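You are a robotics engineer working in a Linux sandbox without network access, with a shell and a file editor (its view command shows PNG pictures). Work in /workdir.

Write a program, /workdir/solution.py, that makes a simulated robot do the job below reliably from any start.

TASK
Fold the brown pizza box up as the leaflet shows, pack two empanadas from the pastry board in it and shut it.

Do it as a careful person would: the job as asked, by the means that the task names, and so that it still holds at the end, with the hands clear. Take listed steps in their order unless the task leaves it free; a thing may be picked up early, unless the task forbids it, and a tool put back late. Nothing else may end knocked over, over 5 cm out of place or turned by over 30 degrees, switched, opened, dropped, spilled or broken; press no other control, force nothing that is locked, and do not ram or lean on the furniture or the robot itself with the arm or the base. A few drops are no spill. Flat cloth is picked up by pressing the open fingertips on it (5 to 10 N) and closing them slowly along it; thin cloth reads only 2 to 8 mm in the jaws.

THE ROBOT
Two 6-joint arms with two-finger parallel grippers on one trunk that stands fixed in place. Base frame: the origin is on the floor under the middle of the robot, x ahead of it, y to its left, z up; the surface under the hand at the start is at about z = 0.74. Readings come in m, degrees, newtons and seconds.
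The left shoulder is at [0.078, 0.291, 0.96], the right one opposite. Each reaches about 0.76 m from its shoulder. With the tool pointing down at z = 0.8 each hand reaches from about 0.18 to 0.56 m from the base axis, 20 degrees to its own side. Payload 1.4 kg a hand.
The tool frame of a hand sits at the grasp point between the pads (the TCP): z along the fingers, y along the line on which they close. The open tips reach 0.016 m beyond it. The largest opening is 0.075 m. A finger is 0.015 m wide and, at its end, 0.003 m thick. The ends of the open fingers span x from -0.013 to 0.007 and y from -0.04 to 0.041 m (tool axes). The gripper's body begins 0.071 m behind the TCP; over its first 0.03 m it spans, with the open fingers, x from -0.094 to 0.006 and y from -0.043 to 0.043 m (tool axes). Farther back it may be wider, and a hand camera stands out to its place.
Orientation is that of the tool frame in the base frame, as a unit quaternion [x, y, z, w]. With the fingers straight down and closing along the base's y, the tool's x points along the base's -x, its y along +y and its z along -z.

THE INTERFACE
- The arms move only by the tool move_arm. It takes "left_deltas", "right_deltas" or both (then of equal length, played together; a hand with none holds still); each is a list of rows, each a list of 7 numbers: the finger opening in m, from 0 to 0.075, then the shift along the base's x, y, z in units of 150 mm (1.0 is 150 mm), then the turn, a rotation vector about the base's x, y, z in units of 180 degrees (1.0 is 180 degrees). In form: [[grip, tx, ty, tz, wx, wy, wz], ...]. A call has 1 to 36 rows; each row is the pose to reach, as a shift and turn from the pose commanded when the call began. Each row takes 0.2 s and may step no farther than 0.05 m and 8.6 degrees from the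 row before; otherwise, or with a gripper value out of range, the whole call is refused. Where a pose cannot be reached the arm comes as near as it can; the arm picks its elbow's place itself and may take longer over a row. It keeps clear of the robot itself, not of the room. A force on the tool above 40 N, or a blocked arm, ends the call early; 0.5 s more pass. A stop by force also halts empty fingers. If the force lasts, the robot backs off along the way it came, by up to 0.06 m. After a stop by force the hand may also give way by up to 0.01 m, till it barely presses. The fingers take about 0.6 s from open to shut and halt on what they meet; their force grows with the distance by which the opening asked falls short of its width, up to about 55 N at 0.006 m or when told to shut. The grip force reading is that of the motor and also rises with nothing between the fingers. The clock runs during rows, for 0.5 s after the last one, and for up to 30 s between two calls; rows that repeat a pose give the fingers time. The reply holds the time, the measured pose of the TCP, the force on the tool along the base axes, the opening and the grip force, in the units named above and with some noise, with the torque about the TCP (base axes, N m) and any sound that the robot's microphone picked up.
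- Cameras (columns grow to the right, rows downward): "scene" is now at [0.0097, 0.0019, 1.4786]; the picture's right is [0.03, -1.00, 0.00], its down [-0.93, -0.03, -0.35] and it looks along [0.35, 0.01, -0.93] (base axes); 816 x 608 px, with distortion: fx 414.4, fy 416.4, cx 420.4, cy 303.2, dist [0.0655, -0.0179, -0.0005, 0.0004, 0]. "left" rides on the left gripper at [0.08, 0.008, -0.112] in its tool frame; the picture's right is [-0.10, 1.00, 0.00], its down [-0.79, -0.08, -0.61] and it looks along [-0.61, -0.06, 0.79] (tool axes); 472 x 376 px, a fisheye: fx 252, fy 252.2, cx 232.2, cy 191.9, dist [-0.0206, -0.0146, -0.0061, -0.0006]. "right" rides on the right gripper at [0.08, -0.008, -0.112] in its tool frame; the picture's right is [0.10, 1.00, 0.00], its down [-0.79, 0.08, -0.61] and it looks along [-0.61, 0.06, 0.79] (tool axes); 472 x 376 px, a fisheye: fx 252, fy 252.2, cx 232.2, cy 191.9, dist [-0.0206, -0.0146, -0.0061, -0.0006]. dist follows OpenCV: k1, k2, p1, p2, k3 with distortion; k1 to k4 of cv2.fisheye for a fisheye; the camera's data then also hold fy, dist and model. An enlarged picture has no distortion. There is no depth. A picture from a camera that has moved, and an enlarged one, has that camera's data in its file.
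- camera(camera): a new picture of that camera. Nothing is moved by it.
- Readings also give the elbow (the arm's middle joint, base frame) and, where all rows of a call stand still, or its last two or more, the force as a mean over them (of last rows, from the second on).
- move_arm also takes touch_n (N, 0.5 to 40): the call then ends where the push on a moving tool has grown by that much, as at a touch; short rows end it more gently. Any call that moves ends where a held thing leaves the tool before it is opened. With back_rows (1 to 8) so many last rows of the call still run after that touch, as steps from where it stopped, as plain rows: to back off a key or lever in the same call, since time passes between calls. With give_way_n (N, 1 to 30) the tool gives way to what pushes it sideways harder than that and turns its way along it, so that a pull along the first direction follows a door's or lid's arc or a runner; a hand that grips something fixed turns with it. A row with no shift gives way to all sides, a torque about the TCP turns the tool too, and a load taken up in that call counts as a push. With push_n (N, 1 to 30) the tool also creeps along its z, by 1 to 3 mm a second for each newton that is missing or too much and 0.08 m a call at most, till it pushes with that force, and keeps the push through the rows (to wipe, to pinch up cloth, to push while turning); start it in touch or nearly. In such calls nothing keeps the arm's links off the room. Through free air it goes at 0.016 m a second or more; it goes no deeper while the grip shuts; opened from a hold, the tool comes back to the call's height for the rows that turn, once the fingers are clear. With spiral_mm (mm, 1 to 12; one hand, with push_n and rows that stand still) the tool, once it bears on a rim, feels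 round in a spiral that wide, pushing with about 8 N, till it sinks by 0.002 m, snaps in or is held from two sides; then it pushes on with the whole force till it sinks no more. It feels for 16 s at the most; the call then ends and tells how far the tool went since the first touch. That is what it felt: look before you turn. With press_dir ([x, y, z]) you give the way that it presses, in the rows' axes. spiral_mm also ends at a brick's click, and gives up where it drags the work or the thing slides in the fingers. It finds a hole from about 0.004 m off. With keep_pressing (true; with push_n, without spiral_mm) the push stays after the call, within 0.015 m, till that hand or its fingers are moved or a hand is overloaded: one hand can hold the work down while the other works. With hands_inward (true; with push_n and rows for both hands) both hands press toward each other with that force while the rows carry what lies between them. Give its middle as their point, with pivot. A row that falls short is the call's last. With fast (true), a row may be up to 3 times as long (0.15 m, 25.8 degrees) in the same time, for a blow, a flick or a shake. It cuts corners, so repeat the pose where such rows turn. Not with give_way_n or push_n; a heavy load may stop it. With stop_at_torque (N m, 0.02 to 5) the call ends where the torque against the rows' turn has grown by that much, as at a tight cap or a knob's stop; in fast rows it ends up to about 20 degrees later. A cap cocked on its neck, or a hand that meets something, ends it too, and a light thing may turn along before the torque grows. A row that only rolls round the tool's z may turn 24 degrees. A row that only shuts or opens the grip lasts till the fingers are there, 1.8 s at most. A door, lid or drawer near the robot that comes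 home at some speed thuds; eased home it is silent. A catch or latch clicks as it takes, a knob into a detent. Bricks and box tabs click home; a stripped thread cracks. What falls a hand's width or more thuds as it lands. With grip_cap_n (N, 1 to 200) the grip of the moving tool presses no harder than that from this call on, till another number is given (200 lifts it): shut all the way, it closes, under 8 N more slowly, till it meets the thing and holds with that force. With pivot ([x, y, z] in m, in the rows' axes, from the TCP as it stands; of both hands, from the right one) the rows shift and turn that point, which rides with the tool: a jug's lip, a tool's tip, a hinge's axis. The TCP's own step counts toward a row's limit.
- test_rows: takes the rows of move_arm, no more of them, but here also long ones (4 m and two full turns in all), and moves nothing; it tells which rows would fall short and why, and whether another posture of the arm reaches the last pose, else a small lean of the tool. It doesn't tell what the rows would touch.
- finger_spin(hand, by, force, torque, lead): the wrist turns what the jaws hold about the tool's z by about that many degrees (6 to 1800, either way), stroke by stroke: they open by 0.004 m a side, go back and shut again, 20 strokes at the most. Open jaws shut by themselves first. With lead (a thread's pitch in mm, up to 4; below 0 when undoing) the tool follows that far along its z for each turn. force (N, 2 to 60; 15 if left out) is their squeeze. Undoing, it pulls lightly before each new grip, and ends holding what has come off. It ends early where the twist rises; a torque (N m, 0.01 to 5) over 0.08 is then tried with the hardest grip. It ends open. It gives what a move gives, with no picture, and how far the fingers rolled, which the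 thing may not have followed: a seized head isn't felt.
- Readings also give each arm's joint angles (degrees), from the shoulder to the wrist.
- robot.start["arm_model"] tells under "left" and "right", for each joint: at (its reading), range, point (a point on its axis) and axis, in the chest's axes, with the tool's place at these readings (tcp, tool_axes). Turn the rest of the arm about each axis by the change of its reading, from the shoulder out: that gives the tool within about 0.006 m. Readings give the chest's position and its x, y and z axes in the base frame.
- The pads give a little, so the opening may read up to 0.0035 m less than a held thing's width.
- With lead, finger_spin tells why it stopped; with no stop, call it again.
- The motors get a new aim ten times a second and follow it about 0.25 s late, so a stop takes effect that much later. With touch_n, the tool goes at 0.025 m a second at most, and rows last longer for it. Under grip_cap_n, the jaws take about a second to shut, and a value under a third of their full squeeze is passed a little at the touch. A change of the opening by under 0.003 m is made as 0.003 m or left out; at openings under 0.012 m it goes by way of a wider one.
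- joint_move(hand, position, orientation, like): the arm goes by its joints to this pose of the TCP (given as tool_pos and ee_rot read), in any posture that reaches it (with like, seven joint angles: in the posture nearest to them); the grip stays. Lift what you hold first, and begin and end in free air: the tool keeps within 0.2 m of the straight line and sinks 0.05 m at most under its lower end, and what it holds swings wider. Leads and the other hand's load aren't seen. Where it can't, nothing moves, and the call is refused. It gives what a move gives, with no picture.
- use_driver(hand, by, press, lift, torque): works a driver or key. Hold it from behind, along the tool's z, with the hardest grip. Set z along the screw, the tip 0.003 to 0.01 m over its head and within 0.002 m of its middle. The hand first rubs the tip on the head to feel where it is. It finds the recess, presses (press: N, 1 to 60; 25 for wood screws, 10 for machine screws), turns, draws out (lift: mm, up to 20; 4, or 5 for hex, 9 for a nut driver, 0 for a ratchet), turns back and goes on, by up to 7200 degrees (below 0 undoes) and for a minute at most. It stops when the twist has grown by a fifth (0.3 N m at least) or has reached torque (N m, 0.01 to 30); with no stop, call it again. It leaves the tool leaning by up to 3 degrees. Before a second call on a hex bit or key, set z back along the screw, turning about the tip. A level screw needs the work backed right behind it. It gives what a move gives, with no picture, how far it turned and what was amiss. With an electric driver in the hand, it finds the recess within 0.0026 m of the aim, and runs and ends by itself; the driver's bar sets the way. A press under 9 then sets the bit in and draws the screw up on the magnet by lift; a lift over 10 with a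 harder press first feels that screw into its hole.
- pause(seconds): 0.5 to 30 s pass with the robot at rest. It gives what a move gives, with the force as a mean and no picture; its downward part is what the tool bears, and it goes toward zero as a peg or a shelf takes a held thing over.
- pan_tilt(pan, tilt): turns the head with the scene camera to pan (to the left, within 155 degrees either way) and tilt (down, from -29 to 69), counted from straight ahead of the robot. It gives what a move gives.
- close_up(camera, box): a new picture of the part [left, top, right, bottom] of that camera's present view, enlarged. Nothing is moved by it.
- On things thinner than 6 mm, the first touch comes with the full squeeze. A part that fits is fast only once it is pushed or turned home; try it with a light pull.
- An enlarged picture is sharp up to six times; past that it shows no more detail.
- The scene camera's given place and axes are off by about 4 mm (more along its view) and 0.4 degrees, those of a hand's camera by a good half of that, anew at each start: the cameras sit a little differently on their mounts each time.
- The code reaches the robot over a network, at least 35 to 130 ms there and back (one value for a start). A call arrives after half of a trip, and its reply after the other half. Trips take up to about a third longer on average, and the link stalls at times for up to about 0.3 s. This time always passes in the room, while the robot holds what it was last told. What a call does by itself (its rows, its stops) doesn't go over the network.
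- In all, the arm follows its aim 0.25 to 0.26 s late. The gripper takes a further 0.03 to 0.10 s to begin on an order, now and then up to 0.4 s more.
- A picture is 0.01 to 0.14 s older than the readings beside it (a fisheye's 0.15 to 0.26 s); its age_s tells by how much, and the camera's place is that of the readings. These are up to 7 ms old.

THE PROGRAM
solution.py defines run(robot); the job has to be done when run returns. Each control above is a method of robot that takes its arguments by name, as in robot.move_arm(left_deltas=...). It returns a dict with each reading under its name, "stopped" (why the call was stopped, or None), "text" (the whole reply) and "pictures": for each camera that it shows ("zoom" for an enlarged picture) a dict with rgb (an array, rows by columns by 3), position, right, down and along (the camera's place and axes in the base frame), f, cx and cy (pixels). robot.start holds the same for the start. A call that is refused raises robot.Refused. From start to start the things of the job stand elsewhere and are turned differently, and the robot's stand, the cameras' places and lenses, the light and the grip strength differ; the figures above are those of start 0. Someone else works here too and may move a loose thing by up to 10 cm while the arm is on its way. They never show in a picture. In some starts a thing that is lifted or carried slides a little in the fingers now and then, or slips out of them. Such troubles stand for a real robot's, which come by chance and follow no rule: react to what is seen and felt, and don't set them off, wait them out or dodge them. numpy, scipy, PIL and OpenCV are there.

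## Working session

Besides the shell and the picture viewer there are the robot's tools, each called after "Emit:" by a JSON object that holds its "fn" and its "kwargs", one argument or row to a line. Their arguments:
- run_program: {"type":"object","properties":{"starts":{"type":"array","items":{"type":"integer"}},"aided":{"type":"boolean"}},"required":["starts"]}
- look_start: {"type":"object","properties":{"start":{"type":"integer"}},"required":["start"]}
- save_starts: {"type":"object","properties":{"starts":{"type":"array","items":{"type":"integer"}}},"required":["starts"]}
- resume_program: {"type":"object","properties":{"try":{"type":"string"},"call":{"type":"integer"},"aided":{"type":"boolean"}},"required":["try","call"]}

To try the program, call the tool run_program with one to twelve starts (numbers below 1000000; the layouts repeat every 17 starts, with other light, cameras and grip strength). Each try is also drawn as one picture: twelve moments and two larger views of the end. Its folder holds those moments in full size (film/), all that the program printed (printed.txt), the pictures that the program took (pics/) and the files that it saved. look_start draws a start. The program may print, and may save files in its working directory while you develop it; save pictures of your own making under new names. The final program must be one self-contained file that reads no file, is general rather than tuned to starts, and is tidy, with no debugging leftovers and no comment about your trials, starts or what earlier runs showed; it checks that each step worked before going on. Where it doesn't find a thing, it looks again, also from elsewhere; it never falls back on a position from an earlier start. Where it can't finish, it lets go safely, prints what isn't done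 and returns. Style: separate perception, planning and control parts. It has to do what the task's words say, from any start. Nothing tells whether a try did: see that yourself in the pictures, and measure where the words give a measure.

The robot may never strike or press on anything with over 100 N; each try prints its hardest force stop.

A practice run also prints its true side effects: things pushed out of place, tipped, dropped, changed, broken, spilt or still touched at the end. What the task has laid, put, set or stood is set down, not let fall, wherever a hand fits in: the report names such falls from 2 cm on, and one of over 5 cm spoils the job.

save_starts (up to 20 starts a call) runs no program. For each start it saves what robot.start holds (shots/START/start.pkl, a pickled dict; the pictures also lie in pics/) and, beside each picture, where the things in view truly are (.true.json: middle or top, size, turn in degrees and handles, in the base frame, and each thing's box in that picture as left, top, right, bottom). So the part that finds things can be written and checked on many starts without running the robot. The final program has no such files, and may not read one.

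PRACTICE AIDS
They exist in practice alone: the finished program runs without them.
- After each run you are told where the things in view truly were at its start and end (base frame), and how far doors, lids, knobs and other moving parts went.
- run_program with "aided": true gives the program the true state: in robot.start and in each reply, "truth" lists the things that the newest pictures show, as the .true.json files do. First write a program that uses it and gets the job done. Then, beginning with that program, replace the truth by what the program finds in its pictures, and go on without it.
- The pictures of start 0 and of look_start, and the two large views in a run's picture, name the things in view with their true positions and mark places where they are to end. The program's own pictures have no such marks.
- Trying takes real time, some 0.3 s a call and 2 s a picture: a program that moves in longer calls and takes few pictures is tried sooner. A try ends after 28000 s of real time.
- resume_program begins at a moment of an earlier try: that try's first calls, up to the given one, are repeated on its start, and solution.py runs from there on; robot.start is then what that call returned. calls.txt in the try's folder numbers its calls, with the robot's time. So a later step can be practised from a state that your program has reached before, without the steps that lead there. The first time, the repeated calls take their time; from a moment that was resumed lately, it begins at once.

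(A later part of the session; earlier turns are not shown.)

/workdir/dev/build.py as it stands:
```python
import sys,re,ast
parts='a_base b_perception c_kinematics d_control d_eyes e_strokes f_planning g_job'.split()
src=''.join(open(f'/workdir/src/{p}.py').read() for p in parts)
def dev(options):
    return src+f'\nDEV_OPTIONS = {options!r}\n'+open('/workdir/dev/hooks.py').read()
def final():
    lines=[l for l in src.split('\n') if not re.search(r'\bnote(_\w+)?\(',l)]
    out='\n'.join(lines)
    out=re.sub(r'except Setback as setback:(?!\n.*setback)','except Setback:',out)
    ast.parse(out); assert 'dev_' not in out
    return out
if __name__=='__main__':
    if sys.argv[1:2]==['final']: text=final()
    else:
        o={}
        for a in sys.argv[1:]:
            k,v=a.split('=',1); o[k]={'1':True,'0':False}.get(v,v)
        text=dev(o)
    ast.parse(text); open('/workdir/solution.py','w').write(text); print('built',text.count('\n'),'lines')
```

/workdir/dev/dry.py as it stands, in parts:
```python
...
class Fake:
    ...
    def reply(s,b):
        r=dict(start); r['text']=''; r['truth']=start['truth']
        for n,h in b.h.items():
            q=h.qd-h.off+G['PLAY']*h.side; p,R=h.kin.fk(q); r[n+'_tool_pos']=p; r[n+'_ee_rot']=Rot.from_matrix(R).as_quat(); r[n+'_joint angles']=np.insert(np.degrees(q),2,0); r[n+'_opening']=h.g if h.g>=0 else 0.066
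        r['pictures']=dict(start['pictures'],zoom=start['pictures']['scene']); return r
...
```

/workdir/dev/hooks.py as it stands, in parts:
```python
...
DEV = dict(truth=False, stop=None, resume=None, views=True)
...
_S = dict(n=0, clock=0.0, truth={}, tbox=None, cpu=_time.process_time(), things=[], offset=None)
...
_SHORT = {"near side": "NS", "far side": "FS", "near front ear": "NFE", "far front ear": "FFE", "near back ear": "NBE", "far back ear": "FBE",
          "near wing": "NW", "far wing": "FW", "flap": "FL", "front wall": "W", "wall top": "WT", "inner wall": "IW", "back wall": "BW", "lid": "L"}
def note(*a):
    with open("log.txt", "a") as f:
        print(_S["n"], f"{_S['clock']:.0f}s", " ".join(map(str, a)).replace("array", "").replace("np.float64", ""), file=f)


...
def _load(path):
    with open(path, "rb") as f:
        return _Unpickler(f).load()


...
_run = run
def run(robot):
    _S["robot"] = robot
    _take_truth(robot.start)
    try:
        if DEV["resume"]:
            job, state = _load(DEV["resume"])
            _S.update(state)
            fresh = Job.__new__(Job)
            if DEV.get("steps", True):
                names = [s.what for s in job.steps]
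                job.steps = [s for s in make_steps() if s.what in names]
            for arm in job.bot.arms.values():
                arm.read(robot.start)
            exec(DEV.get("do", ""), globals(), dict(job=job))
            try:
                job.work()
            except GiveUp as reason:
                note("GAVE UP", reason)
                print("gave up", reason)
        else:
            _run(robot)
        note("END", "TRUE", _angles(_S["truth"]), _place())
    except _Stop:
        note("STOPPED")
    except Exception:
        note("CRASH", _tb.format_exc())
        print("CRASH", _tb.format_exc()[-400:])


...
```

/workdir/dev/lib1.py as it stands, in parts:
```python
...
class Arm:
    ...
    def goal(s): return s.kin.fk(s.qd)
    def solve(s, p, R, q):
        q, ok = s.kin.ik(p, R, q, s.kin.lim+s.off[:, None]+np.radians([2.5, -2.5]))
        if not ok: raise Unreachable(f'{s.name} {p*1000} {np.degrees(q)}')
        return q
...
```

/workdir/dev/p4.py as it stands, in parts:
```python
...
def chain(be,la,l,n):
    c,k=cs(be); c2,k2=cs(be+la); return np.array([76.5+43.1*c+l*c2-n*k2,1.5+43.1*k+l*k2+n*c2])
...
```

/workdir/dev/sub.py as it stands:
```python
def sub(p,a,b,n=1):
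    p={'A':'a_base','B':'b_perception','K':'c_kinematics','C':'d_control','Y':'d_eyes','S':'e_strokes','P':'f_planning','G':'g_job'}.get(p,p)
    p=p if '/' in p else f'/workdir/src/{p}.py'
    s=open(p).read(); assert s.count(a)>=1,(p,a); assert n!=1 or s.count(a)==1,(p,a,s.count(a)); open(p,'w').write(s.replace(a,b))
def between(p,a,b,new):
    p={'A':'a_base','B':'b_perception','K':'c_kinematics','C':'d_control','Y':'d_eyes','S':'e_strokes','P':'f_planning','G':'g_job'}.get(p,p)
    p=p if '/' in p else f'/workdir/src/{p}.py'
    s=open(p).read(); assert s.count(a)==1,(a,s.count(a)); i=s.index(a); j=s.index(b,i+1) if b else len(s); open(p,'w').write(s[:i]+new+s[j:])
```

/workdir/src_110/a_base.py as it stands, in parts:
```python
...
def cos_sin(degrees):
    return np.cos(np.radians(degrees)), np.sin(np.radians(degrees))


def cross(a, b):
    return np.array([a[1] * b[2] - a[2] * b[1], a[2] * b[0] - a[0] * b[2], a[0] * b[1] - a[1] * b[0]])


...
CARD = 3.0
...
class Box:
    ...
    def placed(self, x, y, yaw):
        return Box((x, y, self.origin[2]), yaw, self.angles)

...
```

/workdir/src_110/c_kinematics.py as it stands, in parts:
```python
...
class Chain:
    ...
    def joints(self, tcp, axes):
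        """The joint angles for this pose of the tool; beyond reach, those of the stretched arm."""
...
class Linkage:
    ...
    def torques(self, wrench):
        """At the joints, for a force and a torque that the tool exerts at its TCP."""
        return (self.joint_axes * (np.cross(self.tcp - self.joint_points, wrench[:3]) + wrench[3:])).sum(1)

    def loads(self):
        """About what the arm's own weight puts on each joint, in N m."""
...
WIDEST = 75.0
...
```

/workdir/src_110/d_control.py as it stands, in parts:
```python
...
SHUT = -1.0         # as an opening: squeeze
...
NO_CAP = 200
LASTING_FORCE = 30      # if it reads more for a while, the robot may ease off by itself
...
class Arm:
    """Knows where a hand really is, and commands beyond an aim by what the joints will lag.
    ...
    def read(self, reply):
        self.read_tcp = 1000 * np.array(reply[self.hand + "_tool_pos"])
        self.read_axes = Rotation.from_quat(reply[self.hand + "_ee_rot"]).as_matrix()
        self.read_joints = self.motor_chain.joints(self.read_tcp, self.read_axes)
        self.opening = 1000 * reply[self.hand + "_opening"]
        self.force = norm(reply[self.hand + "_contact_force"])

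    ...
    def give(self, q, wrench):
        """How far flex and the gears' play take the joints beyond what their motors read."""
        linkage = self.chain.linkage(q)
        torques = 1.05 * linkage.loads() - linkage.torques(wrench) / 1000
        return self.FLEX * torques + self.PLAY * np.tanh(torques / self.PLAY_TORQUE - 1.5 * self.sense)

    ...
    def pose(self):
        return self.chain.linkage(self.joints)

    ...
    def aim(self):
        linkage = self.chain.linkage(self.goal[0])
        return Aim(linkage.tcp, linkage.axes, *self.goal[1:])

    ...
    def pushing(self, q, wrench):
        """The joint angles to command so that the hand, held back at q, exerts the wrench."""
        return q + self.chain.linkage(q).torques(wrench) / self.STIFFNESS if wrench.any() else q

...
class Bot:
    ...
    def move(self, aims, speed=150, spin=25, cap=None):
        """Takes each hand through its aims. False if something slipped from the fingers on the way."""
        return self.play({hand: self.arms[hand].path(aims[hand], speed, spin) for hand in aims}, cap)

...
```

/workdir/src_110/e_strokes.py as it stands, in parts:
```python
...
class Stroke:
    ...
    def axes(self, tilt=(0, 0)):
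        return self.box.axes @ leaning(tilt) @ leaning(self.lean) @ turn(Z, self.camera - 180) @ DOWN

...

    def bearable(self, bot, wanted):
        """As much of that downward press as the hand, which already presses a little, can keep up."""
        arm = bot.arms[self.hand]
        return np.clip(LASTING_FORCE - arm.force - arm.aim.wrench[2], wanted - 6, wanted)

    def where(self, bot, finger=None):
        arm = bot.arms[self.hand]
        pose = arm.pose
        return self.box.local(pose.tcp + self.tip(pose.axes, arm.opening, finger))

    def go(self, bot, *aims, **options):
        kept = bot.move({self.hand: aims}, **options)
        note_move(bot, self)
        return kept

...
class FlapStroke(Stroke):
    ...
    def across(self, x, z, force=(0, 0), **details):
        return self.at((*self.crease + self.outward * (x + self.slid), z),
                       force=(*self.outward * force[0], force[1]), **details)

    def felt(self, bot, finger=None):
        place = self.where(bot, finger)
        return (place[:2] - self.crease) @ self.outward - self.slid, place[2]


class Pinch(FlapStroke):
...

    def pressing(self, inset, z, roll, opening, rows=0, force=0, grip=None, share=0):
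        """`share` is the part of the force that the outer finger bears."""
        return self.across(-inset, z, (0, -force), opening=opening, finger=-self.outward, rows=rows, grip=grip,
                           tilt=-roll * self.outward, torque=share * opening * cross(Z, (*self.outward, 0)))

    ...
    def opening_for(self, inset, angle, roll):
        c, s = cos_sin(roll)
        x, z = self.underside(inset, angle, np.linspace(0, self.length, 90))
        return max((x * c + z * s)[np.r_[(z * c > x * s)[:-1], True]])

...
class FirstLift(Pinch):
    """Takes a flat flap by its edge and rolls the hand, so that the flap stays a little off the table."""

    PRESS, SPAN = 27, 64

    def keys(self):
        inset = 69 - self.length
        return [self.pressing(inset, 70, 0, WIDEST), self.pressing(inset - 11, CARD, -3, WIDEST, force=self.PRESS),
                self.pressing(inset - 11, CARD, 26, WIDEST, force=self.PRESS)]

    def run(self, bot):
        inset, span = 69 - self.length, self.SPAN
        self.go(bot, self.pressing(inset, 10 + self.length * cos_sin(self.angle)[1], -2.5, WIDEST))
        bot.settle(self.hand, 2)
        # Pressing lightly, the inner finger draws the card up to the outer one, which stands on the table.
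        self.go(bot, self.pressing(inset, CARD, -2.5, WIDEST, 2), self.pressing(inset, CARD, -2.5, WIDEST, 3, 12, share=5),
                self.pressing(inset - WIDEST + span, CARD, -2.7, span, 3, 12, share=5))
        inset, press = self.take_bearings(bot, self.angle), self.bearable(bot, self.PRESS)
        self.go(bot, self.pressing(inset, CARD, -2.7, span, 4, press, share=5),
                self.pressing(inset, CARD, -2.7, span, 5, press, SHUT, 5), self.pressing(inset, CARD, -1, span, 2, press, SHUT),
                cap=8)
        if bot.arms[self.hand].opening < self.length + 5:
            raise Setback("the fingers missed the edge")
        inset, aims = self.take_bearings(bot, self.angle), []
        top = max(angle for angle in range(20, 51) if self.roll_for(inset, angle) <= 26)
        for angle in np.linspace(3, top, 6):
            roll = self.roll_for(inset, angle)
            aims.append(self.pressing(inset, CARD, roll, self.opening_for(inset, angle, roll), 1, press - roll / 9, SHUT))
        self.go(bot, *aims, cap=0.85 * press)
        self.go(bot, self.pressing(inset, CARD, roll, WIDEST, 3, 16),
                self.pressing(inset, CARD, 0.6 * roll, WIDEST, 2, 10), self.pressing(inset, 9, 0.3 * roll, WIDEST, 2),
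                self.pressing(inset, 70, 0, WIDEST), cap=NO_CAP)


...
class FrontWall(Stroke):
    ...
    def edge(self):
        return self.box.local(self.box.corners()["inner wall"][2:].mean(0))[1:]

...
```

Emit:
{"fn": "resume_program", "kwargs": {
  "try": "110_start153",
  "call": 146,
  "aided": true
}}

```text
start 153: the program ran to its end; ended at 430 s after 146 calls; force stops 0; side effects: none; picture: runs/116_start153/film.png
truly, at the start (base frame, m): brown pizza box middle [0.261, 0.141, 0.741], turned -39.0 degrees; empanada middle [0.296, -0.126, 0.769], turned -121.0 degrees; brown pizza box inside top [0.262, 0.142, 0.743], turned -39.0 degrees; empanada middle [0.372, -0.18, 0.769], turned -133.0 degrees; new sieve middle [0.31, -0.41, 0.786], turned -90.0 degrees; ring nut middle [0.21, -0.44, 0.75], turned 180.0 degrees; brown pizza box back wall middle [0.323, 0.217, 0.741], turned to -0.0 degrees (shut 90.0, open 0.0); brown pizza box right side middle [0.342, 0.076, 0.741], turned to 0.0 degrees (shut 90.0, open 0.0); brown pizza box right back ear middle [0.403, 0.152, 0.741], turned to 0.0 degrees (shut 90.0, open 0.0); brown pizza box left side middle [0.181, 0.205, 0.741], turned to 0.0 degrees (shut 90.0, open 0.0); brown pizza box left back ear middle [0.242, 0.281, 0.741], turned to 0.0 degrees (shut 90.0, open 0.0); brown pizza box front wall middle [0.2, 0.064, 0.741], turned to -0.0 degrees (shut 90.0, open 0.0); rusty sieve middle [0.42, -0.33, 0.786], turned -90.0 degrees; brown pizza box lid middle [0.381, 0.29, 0.741], turned to 0.0 degrees (shut 90.0, open 0.0); scrap tray middle [0.31, -0.75, 0.755], turned -90.0 degrees; brown pizza box wall top middle [0.184, 0.045, 0.741], turned to 0.0 degrees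 (shut 90.0, open 0.0)
truly, at the end (base frame, m): brown pizza box middle [0.343, 0.171, 0.742], turned 12.0 degrees; empanada middle [0.296, -0.126, 0.769], turned -121.0 degrees; brown pizza box inside top [0.342, 0.173, 0.743], turned 12.0 degrees; empanada middle [0.372, -0.18, 0.769], turned -133.0 degrees; brown pizza box inner wall middle [0.374, 0.027, 0.744], turned to 6.5 degrees (shut 90.0, open 0.0); brown pizza box wall top middle [0.369, 0.051, 0.742], turned to 0.6 degrees (shut 90.0, open 0.0); brown pizza box front wall middle [0.364, 0.075, 0.742], turned to -0.0 degrees (shut 90.0, open 0.0); brown pizza box left front ear middle [0.265, 0.051, 0.748], turned to 0.0 degrees (shut 90.0, open 0.0); brown pizza box right front ear middle [0.465, 0.095, 0.742], turned to 0.0 degrees (shut 90.0, open 0.0); brown pizza box left side middle [0.243, 0.149, 0.748], turned to 17.9 degrees (shut 90.0, open 0.0); pastry board middle [0.334, -0.153, 0.747], turned -126.0 degrees; brown pizza box right side middle [0.443, 0.193, 0.742], turned to 0.5 degrees (shut 90.0, open 0.0); brown pizza box lid flap middle [0.283, 0.444, 0.746], turned to 13.7 degrees (shut 90.0, open 0.0); brown pizza box back wall middle [0.322, 0.267, 0.742], turned to 0.0 degrees (shut 90.0, open 0.0); brown pizza box lid middle [0.302, 0.358, 0.741], turned to 0.0 degrees (shut 90.0, open 0.0); brown pizza box left lid wing middle [0.211, 0.341, 0.747], turned to 18.7 degrees (shut 90.0, open 0.0)
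truly, parts that move: brown pizza box back wall turns from 90 (shut) to 0 (open) degrees: -0 at the start, -0.1 to -0 on the way, 0 at the end; brown pizza box right side turns from 90 (shut) to 0 (open) degrees: 0 at the start, 0 to 0.5 on the way, 0.5 at the end; brown pizza box right back ear turns from 90 (shut) to 0 (open) degrees: 0 at the start, 0 to 0.1 on the way, 0.1 at the end; brown pizza box left side turns from 90 (shut) to 0 (open) degrees: 0 at the start, 0 to 40.9 on the way, 17.9 at the end; brown pizza box left back ear turns from 90 (shut) to 0 (open) degrees: 0 at the start, 0 to 0.1 on the way, 0.1 at the end; brown pizza box front wall turns from 90 (shut) to 0 (open) degrees: -0 at the start, -0.3 to 0.1 on the way, -0 at the end; brown pizza box lid turns from 90 (shut) to 0 (open) degrees: 0 at the start, 0 to 0.1 on the way, 0 at the end; brown pizza box wall top turns from 90 (shut) to 0 (open) degrees: 0 at the start, -0.1 to 7 on the way, 0.6 at the end
```

```bash
cd /workdir && grep -v "GLANCE\|STEP\|LOOK\|hard" runs/116_start153/log.txt | cut -c1-200
```

```text
146 223s strokes (FirstLift(left, 90, [0. 0.]),)
149 226s XP {'inward': 6, 'down': 1, 'on': 1}
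155 237s   X in [-16.    3.5] out [42.8  1.6] roll -1.8 cmd -26 F [ 4. -2. 21.] o58.8 g 6.6 s [ 0 -1  1 -1 -1  0] ang 0.2 |355,203,13
157 240s   X in [-26.4   3.2] out [-9.8  9.4] roll 20.3 cmd -23 F [ 2. -3. 23.] o17.7 g 0.0 s [-1 -1  1 -1  1  1] ang 0.5 |346,201,12
159 243s RESULT far side 0.5
166 248s empanadas [(([ 375. , -180.5]), (754.0), 226), (([ 301.5, -122. ]), (754.0), 248)] TRUE [(([ 296., -126.,  769.]), 59), (([ 372., -180.,  769.]), 47)]
166 248s relocation (Drag(left, 90, [ 0. 15.]), Drag(right, 270, [  0. -15.])) [370. 150.  -5.] spare 1 serves 8 of 10
175 263s    drag [370. 150.  -5.] [371.  146.2  -7.8] 2 4 |365,153,-4 [  0.  168.9] [  -1.1 -145.3]
183 275s empanadas [(([ 374. , -181.5]), (754.0), 222), (([ 301.5, -123. ]), (754.0), 248)] TRUE [(([ 296., -126.,  769.]), 59), (([ 372., -180.,  769.]), 47)]
183 275s strokes (FirstLift(right, 270, [ -0. -20.]),)
186 280s XP {'inward': 6, 'down': 1, 'on': 1}
196 294s   X in [-23.3   6.1] out [39.2  2.6] roll -3.2 cmd -27 F [-3. -2. 30.] o62.6 g 6.7 s [-1  1 -1  1  1  1] ang 0.1 |362,152,-4
198 296s   X in [3.6 6.7] out [43.9 30.1] roll 28.0 cmd -24 F [-11.   0.  26.] o46.6 g 9.5 s [-1  1 -1  1  1  1] ang 40.9 |363,152,-4
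200 299s RESULT near side 18.0
203 304s strokes (FirstLift(left, 90, [0. 0.]),)
206 309s XP {'inward': 6, 'down': 1, 'on': 1}
212 320s   X in [-19.3   2.4] out [35.3  0.5] roll -2.0 cmd -27 F [-3.  0. 28.] o54.7 g 5.7 s [-1  1 -1  1  1  0] ang 0.1 |366,152,-5
214 322s   X in [-30.    2.3] out [-11.2   9.3] roll 20.4 cmd -24 F [ 6. -2. 22.] o20.1 g 0.0 s [ 1 -1  1 -1 -1 -1] ang 0.1 |358,151,-4
216 325s RESULT far wing 0.2
219 330s strokes (FirstLift(left, 270, [0. 8.]),)
222 335s XP {'inward': 6, 'down': 1, 'on': 1}
232 348s   X in [-27.2   2.8] out [30.8  0.2] roll -2.4 cmd -27 F [-3.  1. 28.] o58.1 g 6.7 s [-1  1 -1  1 -1  1] ang 0.5 |357,152,-4
234 350s   X in [-17.6   3.1] out [24.2 23.8] roll 26.2 cmd -24 F [-10.  -1.  25.] o46.6 g 8.1 s [-1  1 -1  1  1  1] ang 45.4 |357,152,-4
236 353s RESULT near wing 18.7
239 357s strokes (FirstLift(left, 180, [-0.  0.]),)
242 360s XP {'inward': 6, 'down': 1, 'on': 1}
248 371s   X in [-24.3   1. ] out [32.5 -1.1] roll -2.1 cmd -26 F [-2. -3. 27.] o56.8 g 7.6 s [ 1  1 -1  1 -1 -1] ang 0.3 |358,157,-4
250 374s   X in [-18.7   2.1] out [12.5 16.3] roll 24.5 cmd -23 F [ 1.  7. 24.] o34.3 g 7.1 s [-1  1  1 -1  1  1] ang 29.3 |356,142,-4
252 376s RESULT flap 13.7
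257 379s empanadas [(([ 374. , -181.5]), (754.0), 222), (([ 301.5, -122. ]), (754.0), 248)] TRUE [(([ 296., -126.,  769.]), 59), (([ 372., -180.,  769.]), 47)]
257 379s relocation (Drag(left, 90, [ 0. 15.]), Drag(right, 270, [  0. -15.])) [340. 180.  15.] spare 1 serves 2 of 2
266 394s    drag [340. 180.  15.] [336.3 180.4  18.6] 2 1 |342,173,12 [ -1.6 168.5] [   0.1 -145.7]
274 405s empanadas [(([ 374. , -181.5]), (754.0), 222), (([ 301.5, -123. ]), (754.0), 248)] TRUE [(([ 296., -126.,  769.]), 59), (([ 372., -180.,  769.]), 47)]
274 405s strokes (FirstLift(right, 180, [-20.   0.]),)
277 410s XP {'inward': 6, 'down': 1, 'on': 1}
288 424s   X in [-18.4   3.8] out [43.8  2.9] roll -1.1 cmd -27 F [-2. -2. 32.] o62.2 g 7.6 s [ 1  1 -1  1  0 -1] ang -0.0 |343,169,12
290 427s   X in [-7.7  5.3] out [30.1 24.8] roll 25.4 cmd -24 F [-2. -9. 28.] o42.5 g 19.7 s [ 1  1 -1  1 -1 -1] ang 25.3 |343,171,12
292 430s RESULT inner wall 6.5
292 430s STOPPED
```

```bash
cd /workdir && python3 dev/build.py truth=0 resume=/workdir/runs/110_start153/ck_146.pkl "do=globals()['XPS']=[dict(press=34,k=.68,down=1,on=1),dict(down=1,on=1),dict(press=34,k=.68,down=1,on=1),dict(down=1,on=1),dict(down=1,on=1),dict(down=1,on=1)];exec(open('/workdir/dev/x1.py').read(),globals());job.steps=[job.steps[i] for i in (0,1,9,10,11,8)];[(setattr(s,'tries',1),setattr(s,'needed',False),setattr(s,'result',{})) for s in job.steps]"
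```

```text
built 3036 lines
```

Emit:
{"fn": "resume_program", "kwargs": {
  "try": "110_start153",
  "call": 146,
  "aided": true
}}

```text
start 153: the program ran to its end; ended at 405 s after 133 calls; force stops 0; side effects: none; picture: runs/117_start153/film.png
truly, at the start (base frame, m): brown pizza box middle [0.261, 0.141, 0.741], turned -39.0 degrees; empanada middle [0.296, -0.126, 0.769], turned -121.0 degrees; brown pizza box inside top [0.262, 0.142, 0.743], turned -39.0 degrees; empanada middle [0.372, -0.18, 0.769], turned -133.0 degrees; new sieve middle [0.31, -0.41, 0.786], turned -90.0 degrees; ring nut middle [0.21, -0.44, 0.75], turned 180.0 degrees; brown pizza box back wall middle [0.323, 0.217, 0.741], turned to -0.0 degrees (shut 90.0, open 0.0); brown pizza box right side middle [0.342, 0.076, 0.741], turned to 0.0 degrees (shut 90.0, open 0.0); brown pizza box right back ear middle [0.403, 0.152, 0.741], turned to 0.0 degrees (shut 90.0, open 0.0); brown pizza box left side middle [0.181, 0.205, 0.741], turned to 0.0 degrees (shut 90.0, open 0.0); brown pizza box left back ear middle [0.242, 0.281, 0.741], turned to 0.0 degrees (shut 90.0, open 0.0); brown pizza box front wall middle [0.2, 0.064, 0.741], turned to -0.0 degrees (shut 90.0, open 0.0); rusty sieve middle [0.42, -0.33, 0.786], turned -90.0 degrees; brown pizza box lid middle [0.381, 0.29, 0.741], turned to 0.0 degrees (shut 90.0, open 0.0); scrap tray middle [0.31, -0.75, 0.755], turned -90.0 degrees; brown pizza box wall top middle [0.184, 0.045, 0.741], turned to 0.0 degrees (shut 90.0, open 0.0)
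truly, at the end (base frame, m): brown pizza box middle [0.364, 0.153, 0.742], turned -2.0 degrees; empanada middle [0.296, -0.126, 0.769], turned -121.0 degrees; brown pizza box inside top [0.364, 0.155, 0.743], turned -2.0 degrees; empanada middle [0.372, -0.18, 0.769], turned -133.0 degrees; brown pizza box inner wall middle [0.359, 0.005, 0.744], turned to 4.4 degrees (shut 90.0, open 0.0); brown pizza box wall top middle [0.36, 0.03, 0.742], turned to 0.8 degrees (shut 90.0, open 0.0); brown pizza box front wall middle [0.361, 0.055, 0.742], turned to -0.0 degrees (shut 90.0, open 0.0); brown pizza box left front ear middle [0.258, 0.056, 0.742], turned to 0.0 degrees (shut 90.0, open 0.0); brown pizza box right front ear middle [0.463, 0.049, 0.744], turned to 0.0 degrees (shut 90.0, open 0.0); pastry board middle [0.334, -0.153, 0.747], turned -126.0 degrees; brown pizza box left side middle [0.261, 0.157, 0.742], turned to 0.3 degrees (shut 90.0, open 0.0); brown pizza box right side middle [0.467, 0.149, 0.744], turned to 7.0 degrees (shut 90.0, open 0.0); brown pizza box left lid wing middle [0.278, 0.35, 0.744], turned to 10.6 degrees (shut 90.0, open 0.0); brown pizza box back wall middle [0.367, 0.251, 0.742], turned to 0.0 degrees (shut 90.0, open 0.0); brown pizza box lid flap middle [0.374, 0.432, 0.746], turned to 15.6 degrees (shut 90.0, open 0.0); brown pizza box left back ear middle [0.265, 0.254, 0.742], turned to 0.1 degrees (shut 90.0, open 0.0)
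truly, parts that move: brown pizza box back wall turns from 90 (shut) to 0 (open) degrees: -0 at the start, -0.1 to 0.1 on the way, 0 at the end; brown pizza box right side turns from 90 (shut) to 0 (open) degrees: 0 at the start, 0 to 7 on the way, 7 at the end; brown pizza box right back ear turns from 90 (shut) to 0 (open) degrees: 0 at the start, 0 to 0.1 on the way, 0.1 at the end; brown pizza box left side turns from 90 (shut) to 0 (open) degrees: 0 at the start, 0 to 0.4 on the way, 0.3 at the end; brown pizza box left back ear turns from 90 (shut) to 0 (open) degrees: 0 at the start, 0 to 0.1 on the way, 0.1 at the end; brown pizza box front wall turns from 90 (shut) to 0 (open) degrees: -0 at the start, -0.1 to -0 on the way, -0 at the end; brown pizza box lid turns from 90 (shut) to 0 (open) degrees: 0 at the start, -0.1 to 0.1 on the way, 0 at the end; brown pizza box wall top turns from 90 (shut) to 0 (open) degrees: 0 at the start, 0 to 0.8 on the way, 0.8 at the end
```

```bash
cd /workdir && grep -v "GLANCE\|STEP\|LOOK\|empan\|drag\|reloc" runs/117_start153/log.txt | cut -c1-200
```

```text
146 223s strokes (FirstLift(left, 90, [0. 0.]),)
149 226s XP {'press': 34, 'k': 0.68, 'down': 1, 'on': 1}
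159 239s   X in [-17.6   3.6] out [42.2  1.7] roll -1.8 cmd -34 F [ 2.  1. 30.] o59.8 g 10.5 s [-1 -1  1 -1 -1  1] ang 0.0 |355,203,13
161 243s   X in [-15.2   4.7] out [-15.2   4.7] roll 20.9 cmd -31 F [ 1. -1. 26.] o0.0 g 16.8 s [-1 -1  1 -1  1  1] ang 7.0 |357,202,14
163 246s RESULT far side 7.0
166 249s strokes (FirstLift(left, 90, [-0. -8.]),)
169 254s XP {'down': 1, 'on': 1}
179 267s   X in [-20.8   3.8] out [42.   1.1] roll -2.4 cmd -27 F [-3.  1. 28.] o62.9 g 11.4 s [ 1  1 -1  1  0 -1] ang 0.3 |353,201,13
181 270s   X in [-11.9   3.6] out [-11.9   3.6] roll 21.7 cmd -24 F [ 1.  3. 20.] o0.0 g 31.8 s [ 1  1 -1  1 -1 -1] ang 0.4 |349,198,13
183 273s RESULT near side 0.4
186 277s strokes (FirstLift(left, 90, [0. 0.]),)
189 282s XP {'press': 34, 'k': 0.68, 'down': 1, 'on': 1}
199 295s   X in [-27.9   2.8] out [32.3  1. ] roll -1.7 cmd -34 F [-1. -1. 29.] o60.2 g 5.9 s [ 1 -1  1 -1  1 -1] ang 0.1 |350,198,13
201 298s   X in [-24.7   3.1] out [-5.7 11.4] roll 23.7 cmd -31 F [ 4.  4. 21.] o20.7 g 0.0 s [-1 -1  1 -1  1  1] ang 14.6 |349,197,13
203 301s RESULT far wing 14.6
225 332s strokes (FirstLift(left, 270, [0. 8.]),)
228 336s XP {'down': 1, 'on': 1}
236 349s   X in [-28.3   2.5] out [31.5 -0.1] roll -2.5 cmd -27 F [-3.  2. 28.] o59.8 g 6.9 s [-1  1 -1  1 -1  1] ang 0.2 |364,156,-2
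238 351s   X in [-22.    2.4] out [15.6 19.9] roll 24.7 cmd -24 F [-3. -1. 25.] o41.5 g 0.2 s [-1  1 -1  1  1  1] ang 10.6 |364,156,-2
240 354s RESULT near wing 10.6
243 358s strokes (FirstLift(left, 180, [-0.  0.]),)
246 360s XP {'down': 1, 'on': 1}
254 373s   X in [-27.8   1.9] out [34.1 -0.2] roll -1.9 cmd -27 F [ 2.  2. 24.] o61.9 g 4.7 s [-1  0  1  0 -1  1] ang 0.4 |364,158,-2
256 375s   X in [-23.7   3.2] out [12.4 19. ] roll 23.5 cmd -24 F [ 1.  1. 22.] o39.4 g 0.1 s [-1  0  1 -1  1  1] ang 15.6 |364,155,-2
258 378s RESULT flap 15.6
261 380s strokes (FirstLift(right, 180, [-20.   0.]),)
264 385s XP {'down': 1, 'on': 1}
274 398s hard [31.09678439967708]
275 399s   X in [-16.4   4.1] out [43.8  3.1] roll -1.1 cmd -27 F [-0. -1. 30.] o60.2 g 12.1 s [ 0  1 -1  1  1  0] ang -0.1 |364,152,-2
277 402s   X in [-7.1  4.8] out [18.8 17.6] roll 24.6 cmd -24 F [ 1.  1. 25.] o28.9 g 0.0 s [ 1  1 -1  1 -1 -1] ang 4.4 |364,153,-2
279 405s RESULT inner wall 4.4
279 405s STOPPED
```

```bash
cd /workdir && cat >> dev/x1.py <<'E'
def _command(self, goal):
        q, opening, wrench = goal
        self.sense = np.clip(self.sense + (q - self.goal[0]) / np.radians(0.05), -1, 1)
        self.goal = goal
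        linkage=self.chain.linkage(q)
        friction = (self.FRICTION + self.FRICTION_BY_LOAD * np.abs(linkage.loads()-linkage.torques(wrench)/1000)
                    + np.where(self.sense > 0, *self.learned_friction))
        q = self.pushing(q, wrench) - self.offsets - self.give(q, wrench) - self.SAG + friction * self.sense
        q[3:] = np.clip(q[3:], *(self.motor_chain.limits[3:] + [0.005, -0.005]).T)
        asked = self.motor_chain.linkage(q)
        return asked.tcp, asked.axes, float(np.clip(opening, 0, WIDEST))
if NET: Arm.command=_command
E
cat > /tmp/q2.py <<'E'
exec(open('/workdir/dev/env.py').read())
job,S=_load('/workdir/runs/110_start153/ck_146.pkl')
arm=job.bot.arms['left']; print(np.degrees(arm.learned_friction).round(2))
for p in ('far side','near side'):
  s=FirstLift('left',job.box,90,(0,0),0,panel=p,aside=0)
  for roll in (0,13,26):
    a=s.pressing(20,3,roll,60,force=27); l=arm.chain.linkage(arm.chain.joints(a.tcp,a.axes)); print(p,roll,l.loads(),l.torques(a.wrench)/1000)
E
python3 /tmp/q2.py
python3 dev/build.py truth=0 resume=/workdir/runs/110_start153/ck_146.pkl "do=globals()['NET']=1;globals()['XPS']=[dict(press=28,inward=7,k=.8,down=1,on=1)]*6;exec(open('/workdir/dev/x1.py').read(),globals());job.steps=[job.steps[i] for i in (0,1,9,10,11,8)];[(setattr(s,'tries',1),setattr(s,'needed',False),setattr(s,'result',{})) for s in job.steps]"
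```

```text
[[ 0.1 -0.2 -0.1  0.2  0.   0. ]
 [ 0.3  0.1 -0.1  0.2 -0.1  0. ]]
far side 0 [ 0.   9.6  4.   0.1 -0.   0. ] [ 0.   8.7  4.  -1.4 -0.7  0. ]
far side 13 [ 0.   8.6  3.9  0.4 -0.1  0. ] [ 0.   8.6  4.8 -0.1 -1.2  0.3]
far side 26 [ 0.   7.6  3.7  0.6 -0.2  0. ] [ 0.   8.5  5.2  1.  -1.8  0.6]
near side 0 [ 0.   5.8  3.   0.1 -0.   0. ] [ 0.   5.8  3.4 -0.5 -1.4  0. ]
near side 13 [ 0.   6.7  3.1 -0.1  0.1 -0. ] [ 0.   5.9  2.9 -1.5 -0.6 -0.3]
near side 26 [ 0.   7.7  3.  -0.4  0.1 -0. ] [ 0.   5.9  2.  -2.6 -0.  -0.6]
built 3036 lines
```

Emit:
{"fn": "resume_program", "kwargs": {
  "try": "110_start153",
  "call": 146,
  "aided": true
}}

```text
start 153: the program ran to its end; ended at 398 s after 126 calls; force stops 0; side effects: none; picture: runs/118_start153/film.png
truly, at the start (base frame, m): brown pizza box middle [0.261, 0.141, 0.741], turned -39.0 degrees; empanada middle [0.296, -0.126, 0.769], turned -121.0 degrees; brown pizza box inside top [0.262, 0.142, 0.743], turned -39.0 degrees; empanada middle [0.372, -0.18, 0.769], turned -133.0 degrees; new sieve middle [0.31, -0.41, 0.786], turned -90.0 degrees; ring nut middle [0.21, -0.44, 0.75], turned 180.0 degrees; brown pizza box back wall middle [0.323, 0.217, 0.741], turned to -0.0 degrees (shut 90.0, open 0.0); brown pizza box right side middle [0.342, 0.076, 0.741], turned to 0.0 degrees (shut 90.0, open 0.0); brown pizza box right back ear middle [0.403, 0.152, 0.741], turned to 0.0 degrees (shut 90.0, open 0.0); brown pizza box left side middle [0.181, 0.205, 0.741], turned to 0.0 degrees (shut 90.0, open 0.0); brown pizza box left back ear middle [0.242, 0.281, 0.741], turned to 0.0 degrees (shut 90.0, open 0.0); brown pizza box front wall middle [0.2, 0.064, 0.741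], turned to -0.0 degrees (shut 90.0, open 0.0); rusty sieve middle [0.42, -0.33, 0.786], turned -90.0 degrees; brown pizza box lid middle [0.381, 0.29, 0.741], turned to 0.0 degrees (shut 90.0, open 0.0); scrap tray middle [0.31, -0.75, 0.755], turned -90.0 degrees; brown pizza box wall top middle [0.184, 0.045, 0.741], turned to 0.0 degrees (shut 90.0, open 0.0)
truly, at the end (base frame, m): brown pizza box middle [0.367, 0.149, 0.742], turned -5.0 degrees; empanada middle [0.296, -0.126, 0.769], turned -121.0 degrees; brown pizza box inside top [0.367, 0.151, 0.743], turned -5.0 degrees; empanada middle [0.372, -0.18, 0.769], turned -133.0 degrees; brown pizza box inner wall middle [0.356, 0.002, 0.743], turned to 3.6 degrees (shut 90.0, open 0.0); brown pizza box wall top middle [0.358, 0.026, 0.742], turned to 0.6 degrees (shut 90.0, open 0.0); brown pizza box front wall middle [0.36, 0.051, 0.742], turned to -0.0 degrees (shut 90.0, open 0.0); brown pizza box right front ear middle [0.462, 0.041, 0.745], turned to 0.0 degrees (shut 90.0, open 0.0); brown pizza box left front ear middle [0.257, 0.057, 0.742], turned to 0.0 degrees (shut 90.0, open 0.0); pastry board middle [0.334, -0.153, 0.747], turned -126.0 degrees; brown pizza box right side middle [0.47, 0.141, 0.745], turned to 8.1 degrees (shut 90.0, open 0.0); brown pizza box left side middle [0.264, 0.157, 0.742], turned to 0.1 degrees (shut 90.0, open 0.0); brown pizza box left lid wing middle [0.291, 0.35, 0.747], turned to 20.8 degrees (shut 90.0, open 0.0); brown pizza box back wall middle [0.375, 0.247, 0.742], turned to -0.0 degrees (shut 90.0, open 0.0); brown pizza box lid flap middle [0.389, 0.427, 0.746], turned to 16.7 degrees (shut 90.0, open 0.0); brown pizza box right back ear middle [0.477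, 0.238, 0.745], turned to 0.1 degrees (shut 90.0, open 0.0)
truly, parts that move: brown pizza box back wall turns from 90 (shut) to 0 (open) degrees: -0 at the start, -0.1 to -0 on the way, -0 at the end; brown pizza box right side turns from 90 (shut) to 0 (open) degrees: 0 at the start, 0 to 8.1 on the way, 8.1 at the end; brown pizza box right back ear turns from 90 (shut) to 0 (open) degrees: 0 at the start, 0 to 0.1 on the way, 0.1 at the end; brown pizza box left side turns from 90 (shut) to 0 (open) degrees: 0 at the start, 0 to 0.3 on the way, 0.1 at the end; brown pizza box left back ear turns from 90 (shut) to 0 (open) degrees: 0 at the start, 0 to 0.1 on the way, 0.1 at the end; brown pizza box front wall turns from 90 (shut) to 0 (open) degrees: -0 at the start, -0.1 to 0.1 on the way, -0 at the end; brown pizza box lid turns from 90 (shut) to 0 (open) degrees: 0 at the start, 0 to 0.1 on the way, 0 at the end; brown pizza box wall top turns from 90 (shut) to 0 (open) degrees: 0 at the start, -0.1 to 13.7 on the way, 0.6 at the end
```

```bash
cd /workdir && grep -v "GLANCE\|STEP\|LOOK\|empan\|drag\|reloc" runs/118_start153/log.txt | cut -c1-200
```

```text
146 223s strokes (FirstLift(left, 90, [0. 0.]),)
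149 226s XP {'press': 28, 'inward': 7, 'k': 0.8, 'down': 1, 'on': 1}
155 237s   X in [-15.1   2.6] out [43.   0.6] roll -1.9 cmd -28 F [ 1.  1. 27.] o58.1 g 6.0 s [-1 -1  1 -1 -1  1] ang 0.0 |355,203,13
157 240s   X in [-19.3   2.2] out [ 3.7 11.5] roll 22.1 cmd -25 F [ 5. -1. 24.] o24.8 g 0.0 s [-1 -1  1 -1  1  1] ang 8.1 |354,202,13
159 243s RESULT far side 8.1
164 248s strokes (FirstLift(left, 90, [-0. -8.]),)
167 252s XP {'press': 28, 'inward': 7, 'k': 0.8, 'down': 1, 'on': 1}
175 265s   X in [-20.8   4.2] out [42.1  1.5] roll -2.5 cmd -28 F [-3.  1. 28.] o62.9 g 10.2 s [ 1  1 -1  1  0 -1] ang 0.3 |351,201,13
177 267s   X in [-20.    4.3] out [12.5 18.4] roll 23.1 cmd -25 F [-10.   3.  23.] o35.4 g 0.1 s [ 1  1 -1  1 -1 -1] ang 0.0 |351,201,13
179 269s RESULT near side 0.0
182 273s strokes (FirstLift(left, 90, [0. 0.]),)
185 278s XP {'press': 28, 'inward': 7, 'k': 0.8, 'down': 1, 'on': 1}
193 290s   X in [-23.2   2.1] out [35.3  0. ] roll -2.0 cmd -28 F [ 2. -1. 27.] o58.5 g 5.9 s [ 1 -1  1 -1  1 -1] ang 0.1 |352,201,12
195 293s   X in [-33.1   2.2] out [-15.9   8.7] roll 20.8 cmd -25 F [ 6.  1. 27.] o18.4 g 0.1 s [ 1 -1  1 -1  0 -1] ang 0.2 |346,199,13
197 296s RESULT far wing 0.2
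219 327s strokes (FirstLift(left, 270, [-0. -0.]),)
222 331s XP {'press': 28, 'inward': 7, 'k': 0.8, 'down': 1, 'on': 1}
228 343s   X in [-30.7   2.4] out [32.1 -0.7] roll -2.9 cmd -28 F [-4.  2. 26.] o62.9 g 6.5 s [-1  1 -1  1 -1  1] ang 0.4 |364,157,-3
230 345s   X in [-22.    2.7] out [22.3 23.7] roll 25.4 cmd -25 F [-11.   0.  25.] o49.0 g 9.1 s [-1  1 -1  1  1  1] ang 45.9 |365,156,-4
232 348s RESULT near wing 20.8
235 352s strokes (FirstLift(left, 180, [-0.  0.]),)
238 355s XP {'press': 28, 'inward': 7, 'k': 0.8, 'down': 1, 'on': 1}
248 368s   X in [-27.5   2.1] out [32.   0.1] roll -1.9 cmd -28 F [-1. -1. 24.] o59.5 g 4.6 s [ 1  1 -1  1 -1 -1] ang 0.3 |368,158,-5
250 370s   X in [-24.9   3.3] out [18.8 22.8] roll 24.1 cmd -25 F [ 1.  9. 22.] o47.9 g 6.4 s [-1 -1  1 -1  1  1] ang 41.4 |367,156,-5
252 373s RESULT flap 16.7
255 375s strokes (FirstLift(right, 180, [-20.   0.]),)
258 379s XP {'press': 28, 'inward': 7, 'k': 0.8, 'down': 1, 'on': 1}
268 392s   X in [-14.2   4.7] out [43.5  3.8] roll -1.1 cmd -28 F [ 2. -2. 28.] o57.8 g 6.3 s [ 1  1 -1  1  1 -1] ang -0.2 |367,148,-5
270 395s   X in [-10.8   4.6] out [32.2 25.6] roll 24.1 cmd -25 F [ -2. -13.  24.] o47.9 g 10.2 s [ 1  1 -1  1 -1 -1] ang 20.5 |367,148,-5
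272 398s RESULT inner wall 3.6
272 398s STOPPED
```

```bash
cd /workdir && cat > /tmp/q2.py <<'E'
exec(open('/workdir/dev/env.py').read())
job,S=_load('/workdir/runs/110_start153/ck_146.pkl')
box=job.box.placed(385,120,5)
for hand,cam,lean,p in (('left',90,(0,0),'far side'),('left',90,(0,0),'near side'),('left',90,(0,0),'far wing'),('left',90,(0,0),'near wing'),('left',180,(0,0),'flap'),('right',180,(-20,0),'inner wall'),('left',180,(0,0),'inner wall'),('right',270,(0,-20),'far side')):
  arm=job.bot.arms[hand]
  s=FirstLift(hand,box,cam,lean,0,panel=p,aside=0)
  qs=[]
  for roll in (0,10):
    a=s.pressing(20,3,roll,60,force=27); qs.append(arm.chain.joints(a.tcp,a.axes))
  qd=(qs[1]-qs[0])/0.4; q=(qs[0]+qs[1])/2; l=arm.chain.linkage(q)
  tip=s.tip(l.axes,60,-s.outward)
  JT=np.array([l.torques(np.r_[f,cross(tip,f)]) for f in np.eye(3)]).T   # 6x3
  C=JT.T@(JT/arm.STIFFNESS[:,None])
  out=box.axes[:,:2]@s.outward
  res=[]
  for dq in (-qd*np.array([0,0,0,.09,.09,.09]), np.sign(qd)*arm.FRICTION_BY_LOAD*(np.abs(l.loads())-np.abs(l.loads()-l.torques(a.wrench)/1000))):
      F=np.linalg.solve(C,JT.T@dq); res.append('inward %.1f press %.1f'%(-F@out,-F[2]))
  print(hand,p,np.degrees(qd).round(),res)
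E
python3 /tmp/q2.py
```

```text
left far side [ -6. -19.  35. -36.  15.   5.] ['inward 1.9 press -1.4', 'inward 0.8 press -4.2']
left near side [ 11.  11. -21.  27. -19. -12.] ['inward 1.7 press 1.2', 'inward 1.1 press 3.8']
left far wing [ -2. -18.  32. -39.   4.   2.] ['inward 2.0 press -2.0', 'inward 0.8 press -4.2']
left near wing [  6.  17. -26.  34.  -6.  -6.] ['inward 1.9 press 2.7', 'inward 0.7 press 2.9']
left flap [-13.  -3.   4.  -3.  25.  13.] ['inward 1.3 press -0.4', 'inward 0.0 press -3.6']
right inner wall [  8.  12. -26.  30. -21.  -4.] ['inward 1.8 press 1.2', 'inward 0.8 press 4.6']
left inner wall [  7. -18.  34. -33. -18.  -6.] ['inward 1.8 press -1.2', 'inward 0.7 press -4.2']
right far side [  5.  -1.   0. -19. -17.  -0.] ['inward 1.2 press -0.7', 'inward 0.3 press -5.0']
```

```bash
cd /workdir && grep -n "bearable" src/*.py && python3 - <<'E'
exec(open('/workdir/dev/sub.py').read())
sub('S','''    def bearable(self, bot, wanted):
        """As much of that downward press as the hand, which already presses a little, can keep up."""
        arm = bot.arms[self.hand]
        return np.clip(LASTING_FORCE - arm.force - arm.aim.wrench[2], wanted - 6, wanted)
''','''    def bearable(self, bot, wanted, extra=0):
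        """As much of that downward press, and of the extra, as the hand can keep up; it already presses."""
        arm = bot.arms[self.hand]
        return np.clip(LASTING_FORCE - arm.force - arm.aim.wrench[2], wanted - 6, wanted + extra)
''')
sub('S','''    def pressing(self, inset, z, roll, opening, rows=0, force=0, grip=None, share=0):
        """`share` is the part of the force that the outer finger bears."""
        return self.across(-inset, z, (0, -force), opening''','''    def pressing(self, inset, z, roll, opening, rows=0, force=0, grip=None, share=0, pull=0):
        """`share` is the part of the force that the outer finger bears; `pull` draws that finger against the edge."""
        return self.across(-inset, z, (-pull, -force), opening''')
sub('S','''        self.go(bot, self.pressing(inset, CARD, -2.7, span, 4, press, share=5),
                self.pressing(inset, CARD, -2.7, span, 5, press, SHUT, 5), self.pressing(inset, CARD, -1, span, 2, press, SHUT),
                cap=8)
''','''        self.go(bot, self.pressing(inset, CARD, -2.7, span, 4, press, share=5))
        press = self.bearable(bot, press, extra=8)
        self.go(bot, self.pressing(inset, CARD, -2.7, span, 2, press, share=5),
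                self.pressing(inset, CARD, -2.7, span, 5, press, SHUT, 5), cap=8)
''')
sub('S','''            aims.append(self.pressing(inset, CARD, roll, self.opening_for(inset, angle, roll), 1, press - roll / 9, SHUT))
        self.go(bot, *aims, cap=0.85 * press)
''','''            aims.append(self.pressing(inset, CARD, roll, self.opening_for(inset, angle, roll), 1, press - roll / 6, SHUT,
                                      pull=self.PULL))
        self.go(bot, *aims, cap=23)
''')
sub('S','PRESS, SPAN = 27, 64','PRESS, PULL, SPAN = 27, 4, 64')
sub('/workdir/dev/hooks.py','''        else:
            _run(robot)
''','''        else:
            exec(DEV.get("do", ""), globals())
            _run(robot)
''')
E
cat > dev/x2.py <<'E'
_read=Arm.read
def _r(self, reply):
    _read(self, reply); self.fv=np.array(reply[self.hand+"_contact_force"]); self.gf=reply[self.hand+"_grip_force"]
Arm.read=_r
def _go(self, bot, *aims, **o):
        bot.move({self.hand: aims}, **o)
        arm=bot.arms[self.hand]; z=arm.pose.axes[:,2]@self.box.axes; f=arm.fv@self.box.axes
        if arm.aim.opening==SHUT: self.__dict__.setdefault("log",[]).append("in %.0f r%.0f cmd%.0f F%.0f,%.0f o%.0f g%.0f a%.0f u%.0f"%(self.felt(bot,-self.outward)[0],np.degrees(np.arcsin(z[:2]@self.outward)),-arm.aim.wrench[2],f[:2]@self.outward,f[2],arm.opening,arm.gf,_S["truth"].get(self.panel,0),(_S["tbox"][:2]-self.box.origin[:2])@self.box.axes[:2,:2]@self.outward))
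        if o.get("cap")==NO_CAP: note("RES",_SHORT[self.panel],self.hand[0],self.camera,round(self.lean@cos_sin(self.camera))," | ".join(self.log),"->",round(_S["truth"].get(self.panel,0)))
FirstLift.go=_go
_ms=make_steps
def make_steps():
    steps=[_ms()[i] for i in (0,1,9,10,11,8)]
    for s in steps: s.tries,s.needed,s.result,s.stages=1,False,{},({},)
    return steps
E
python3 dev/build.py truth=0 "do=exec(open('/workdir/dev/x2.py').read(),globals())"
```

```text
src/e_strokes.py:49:    def bearable(self, bot, wanted):
src/e_strokes.py:234:        inset, press = self.take_bearings(bot, self.angle), self.bearable(bot, self.PRESS)
src/e_strokes.py:270:        press = self.bearable(bot, self.PRESS)
built 3039 lines
```

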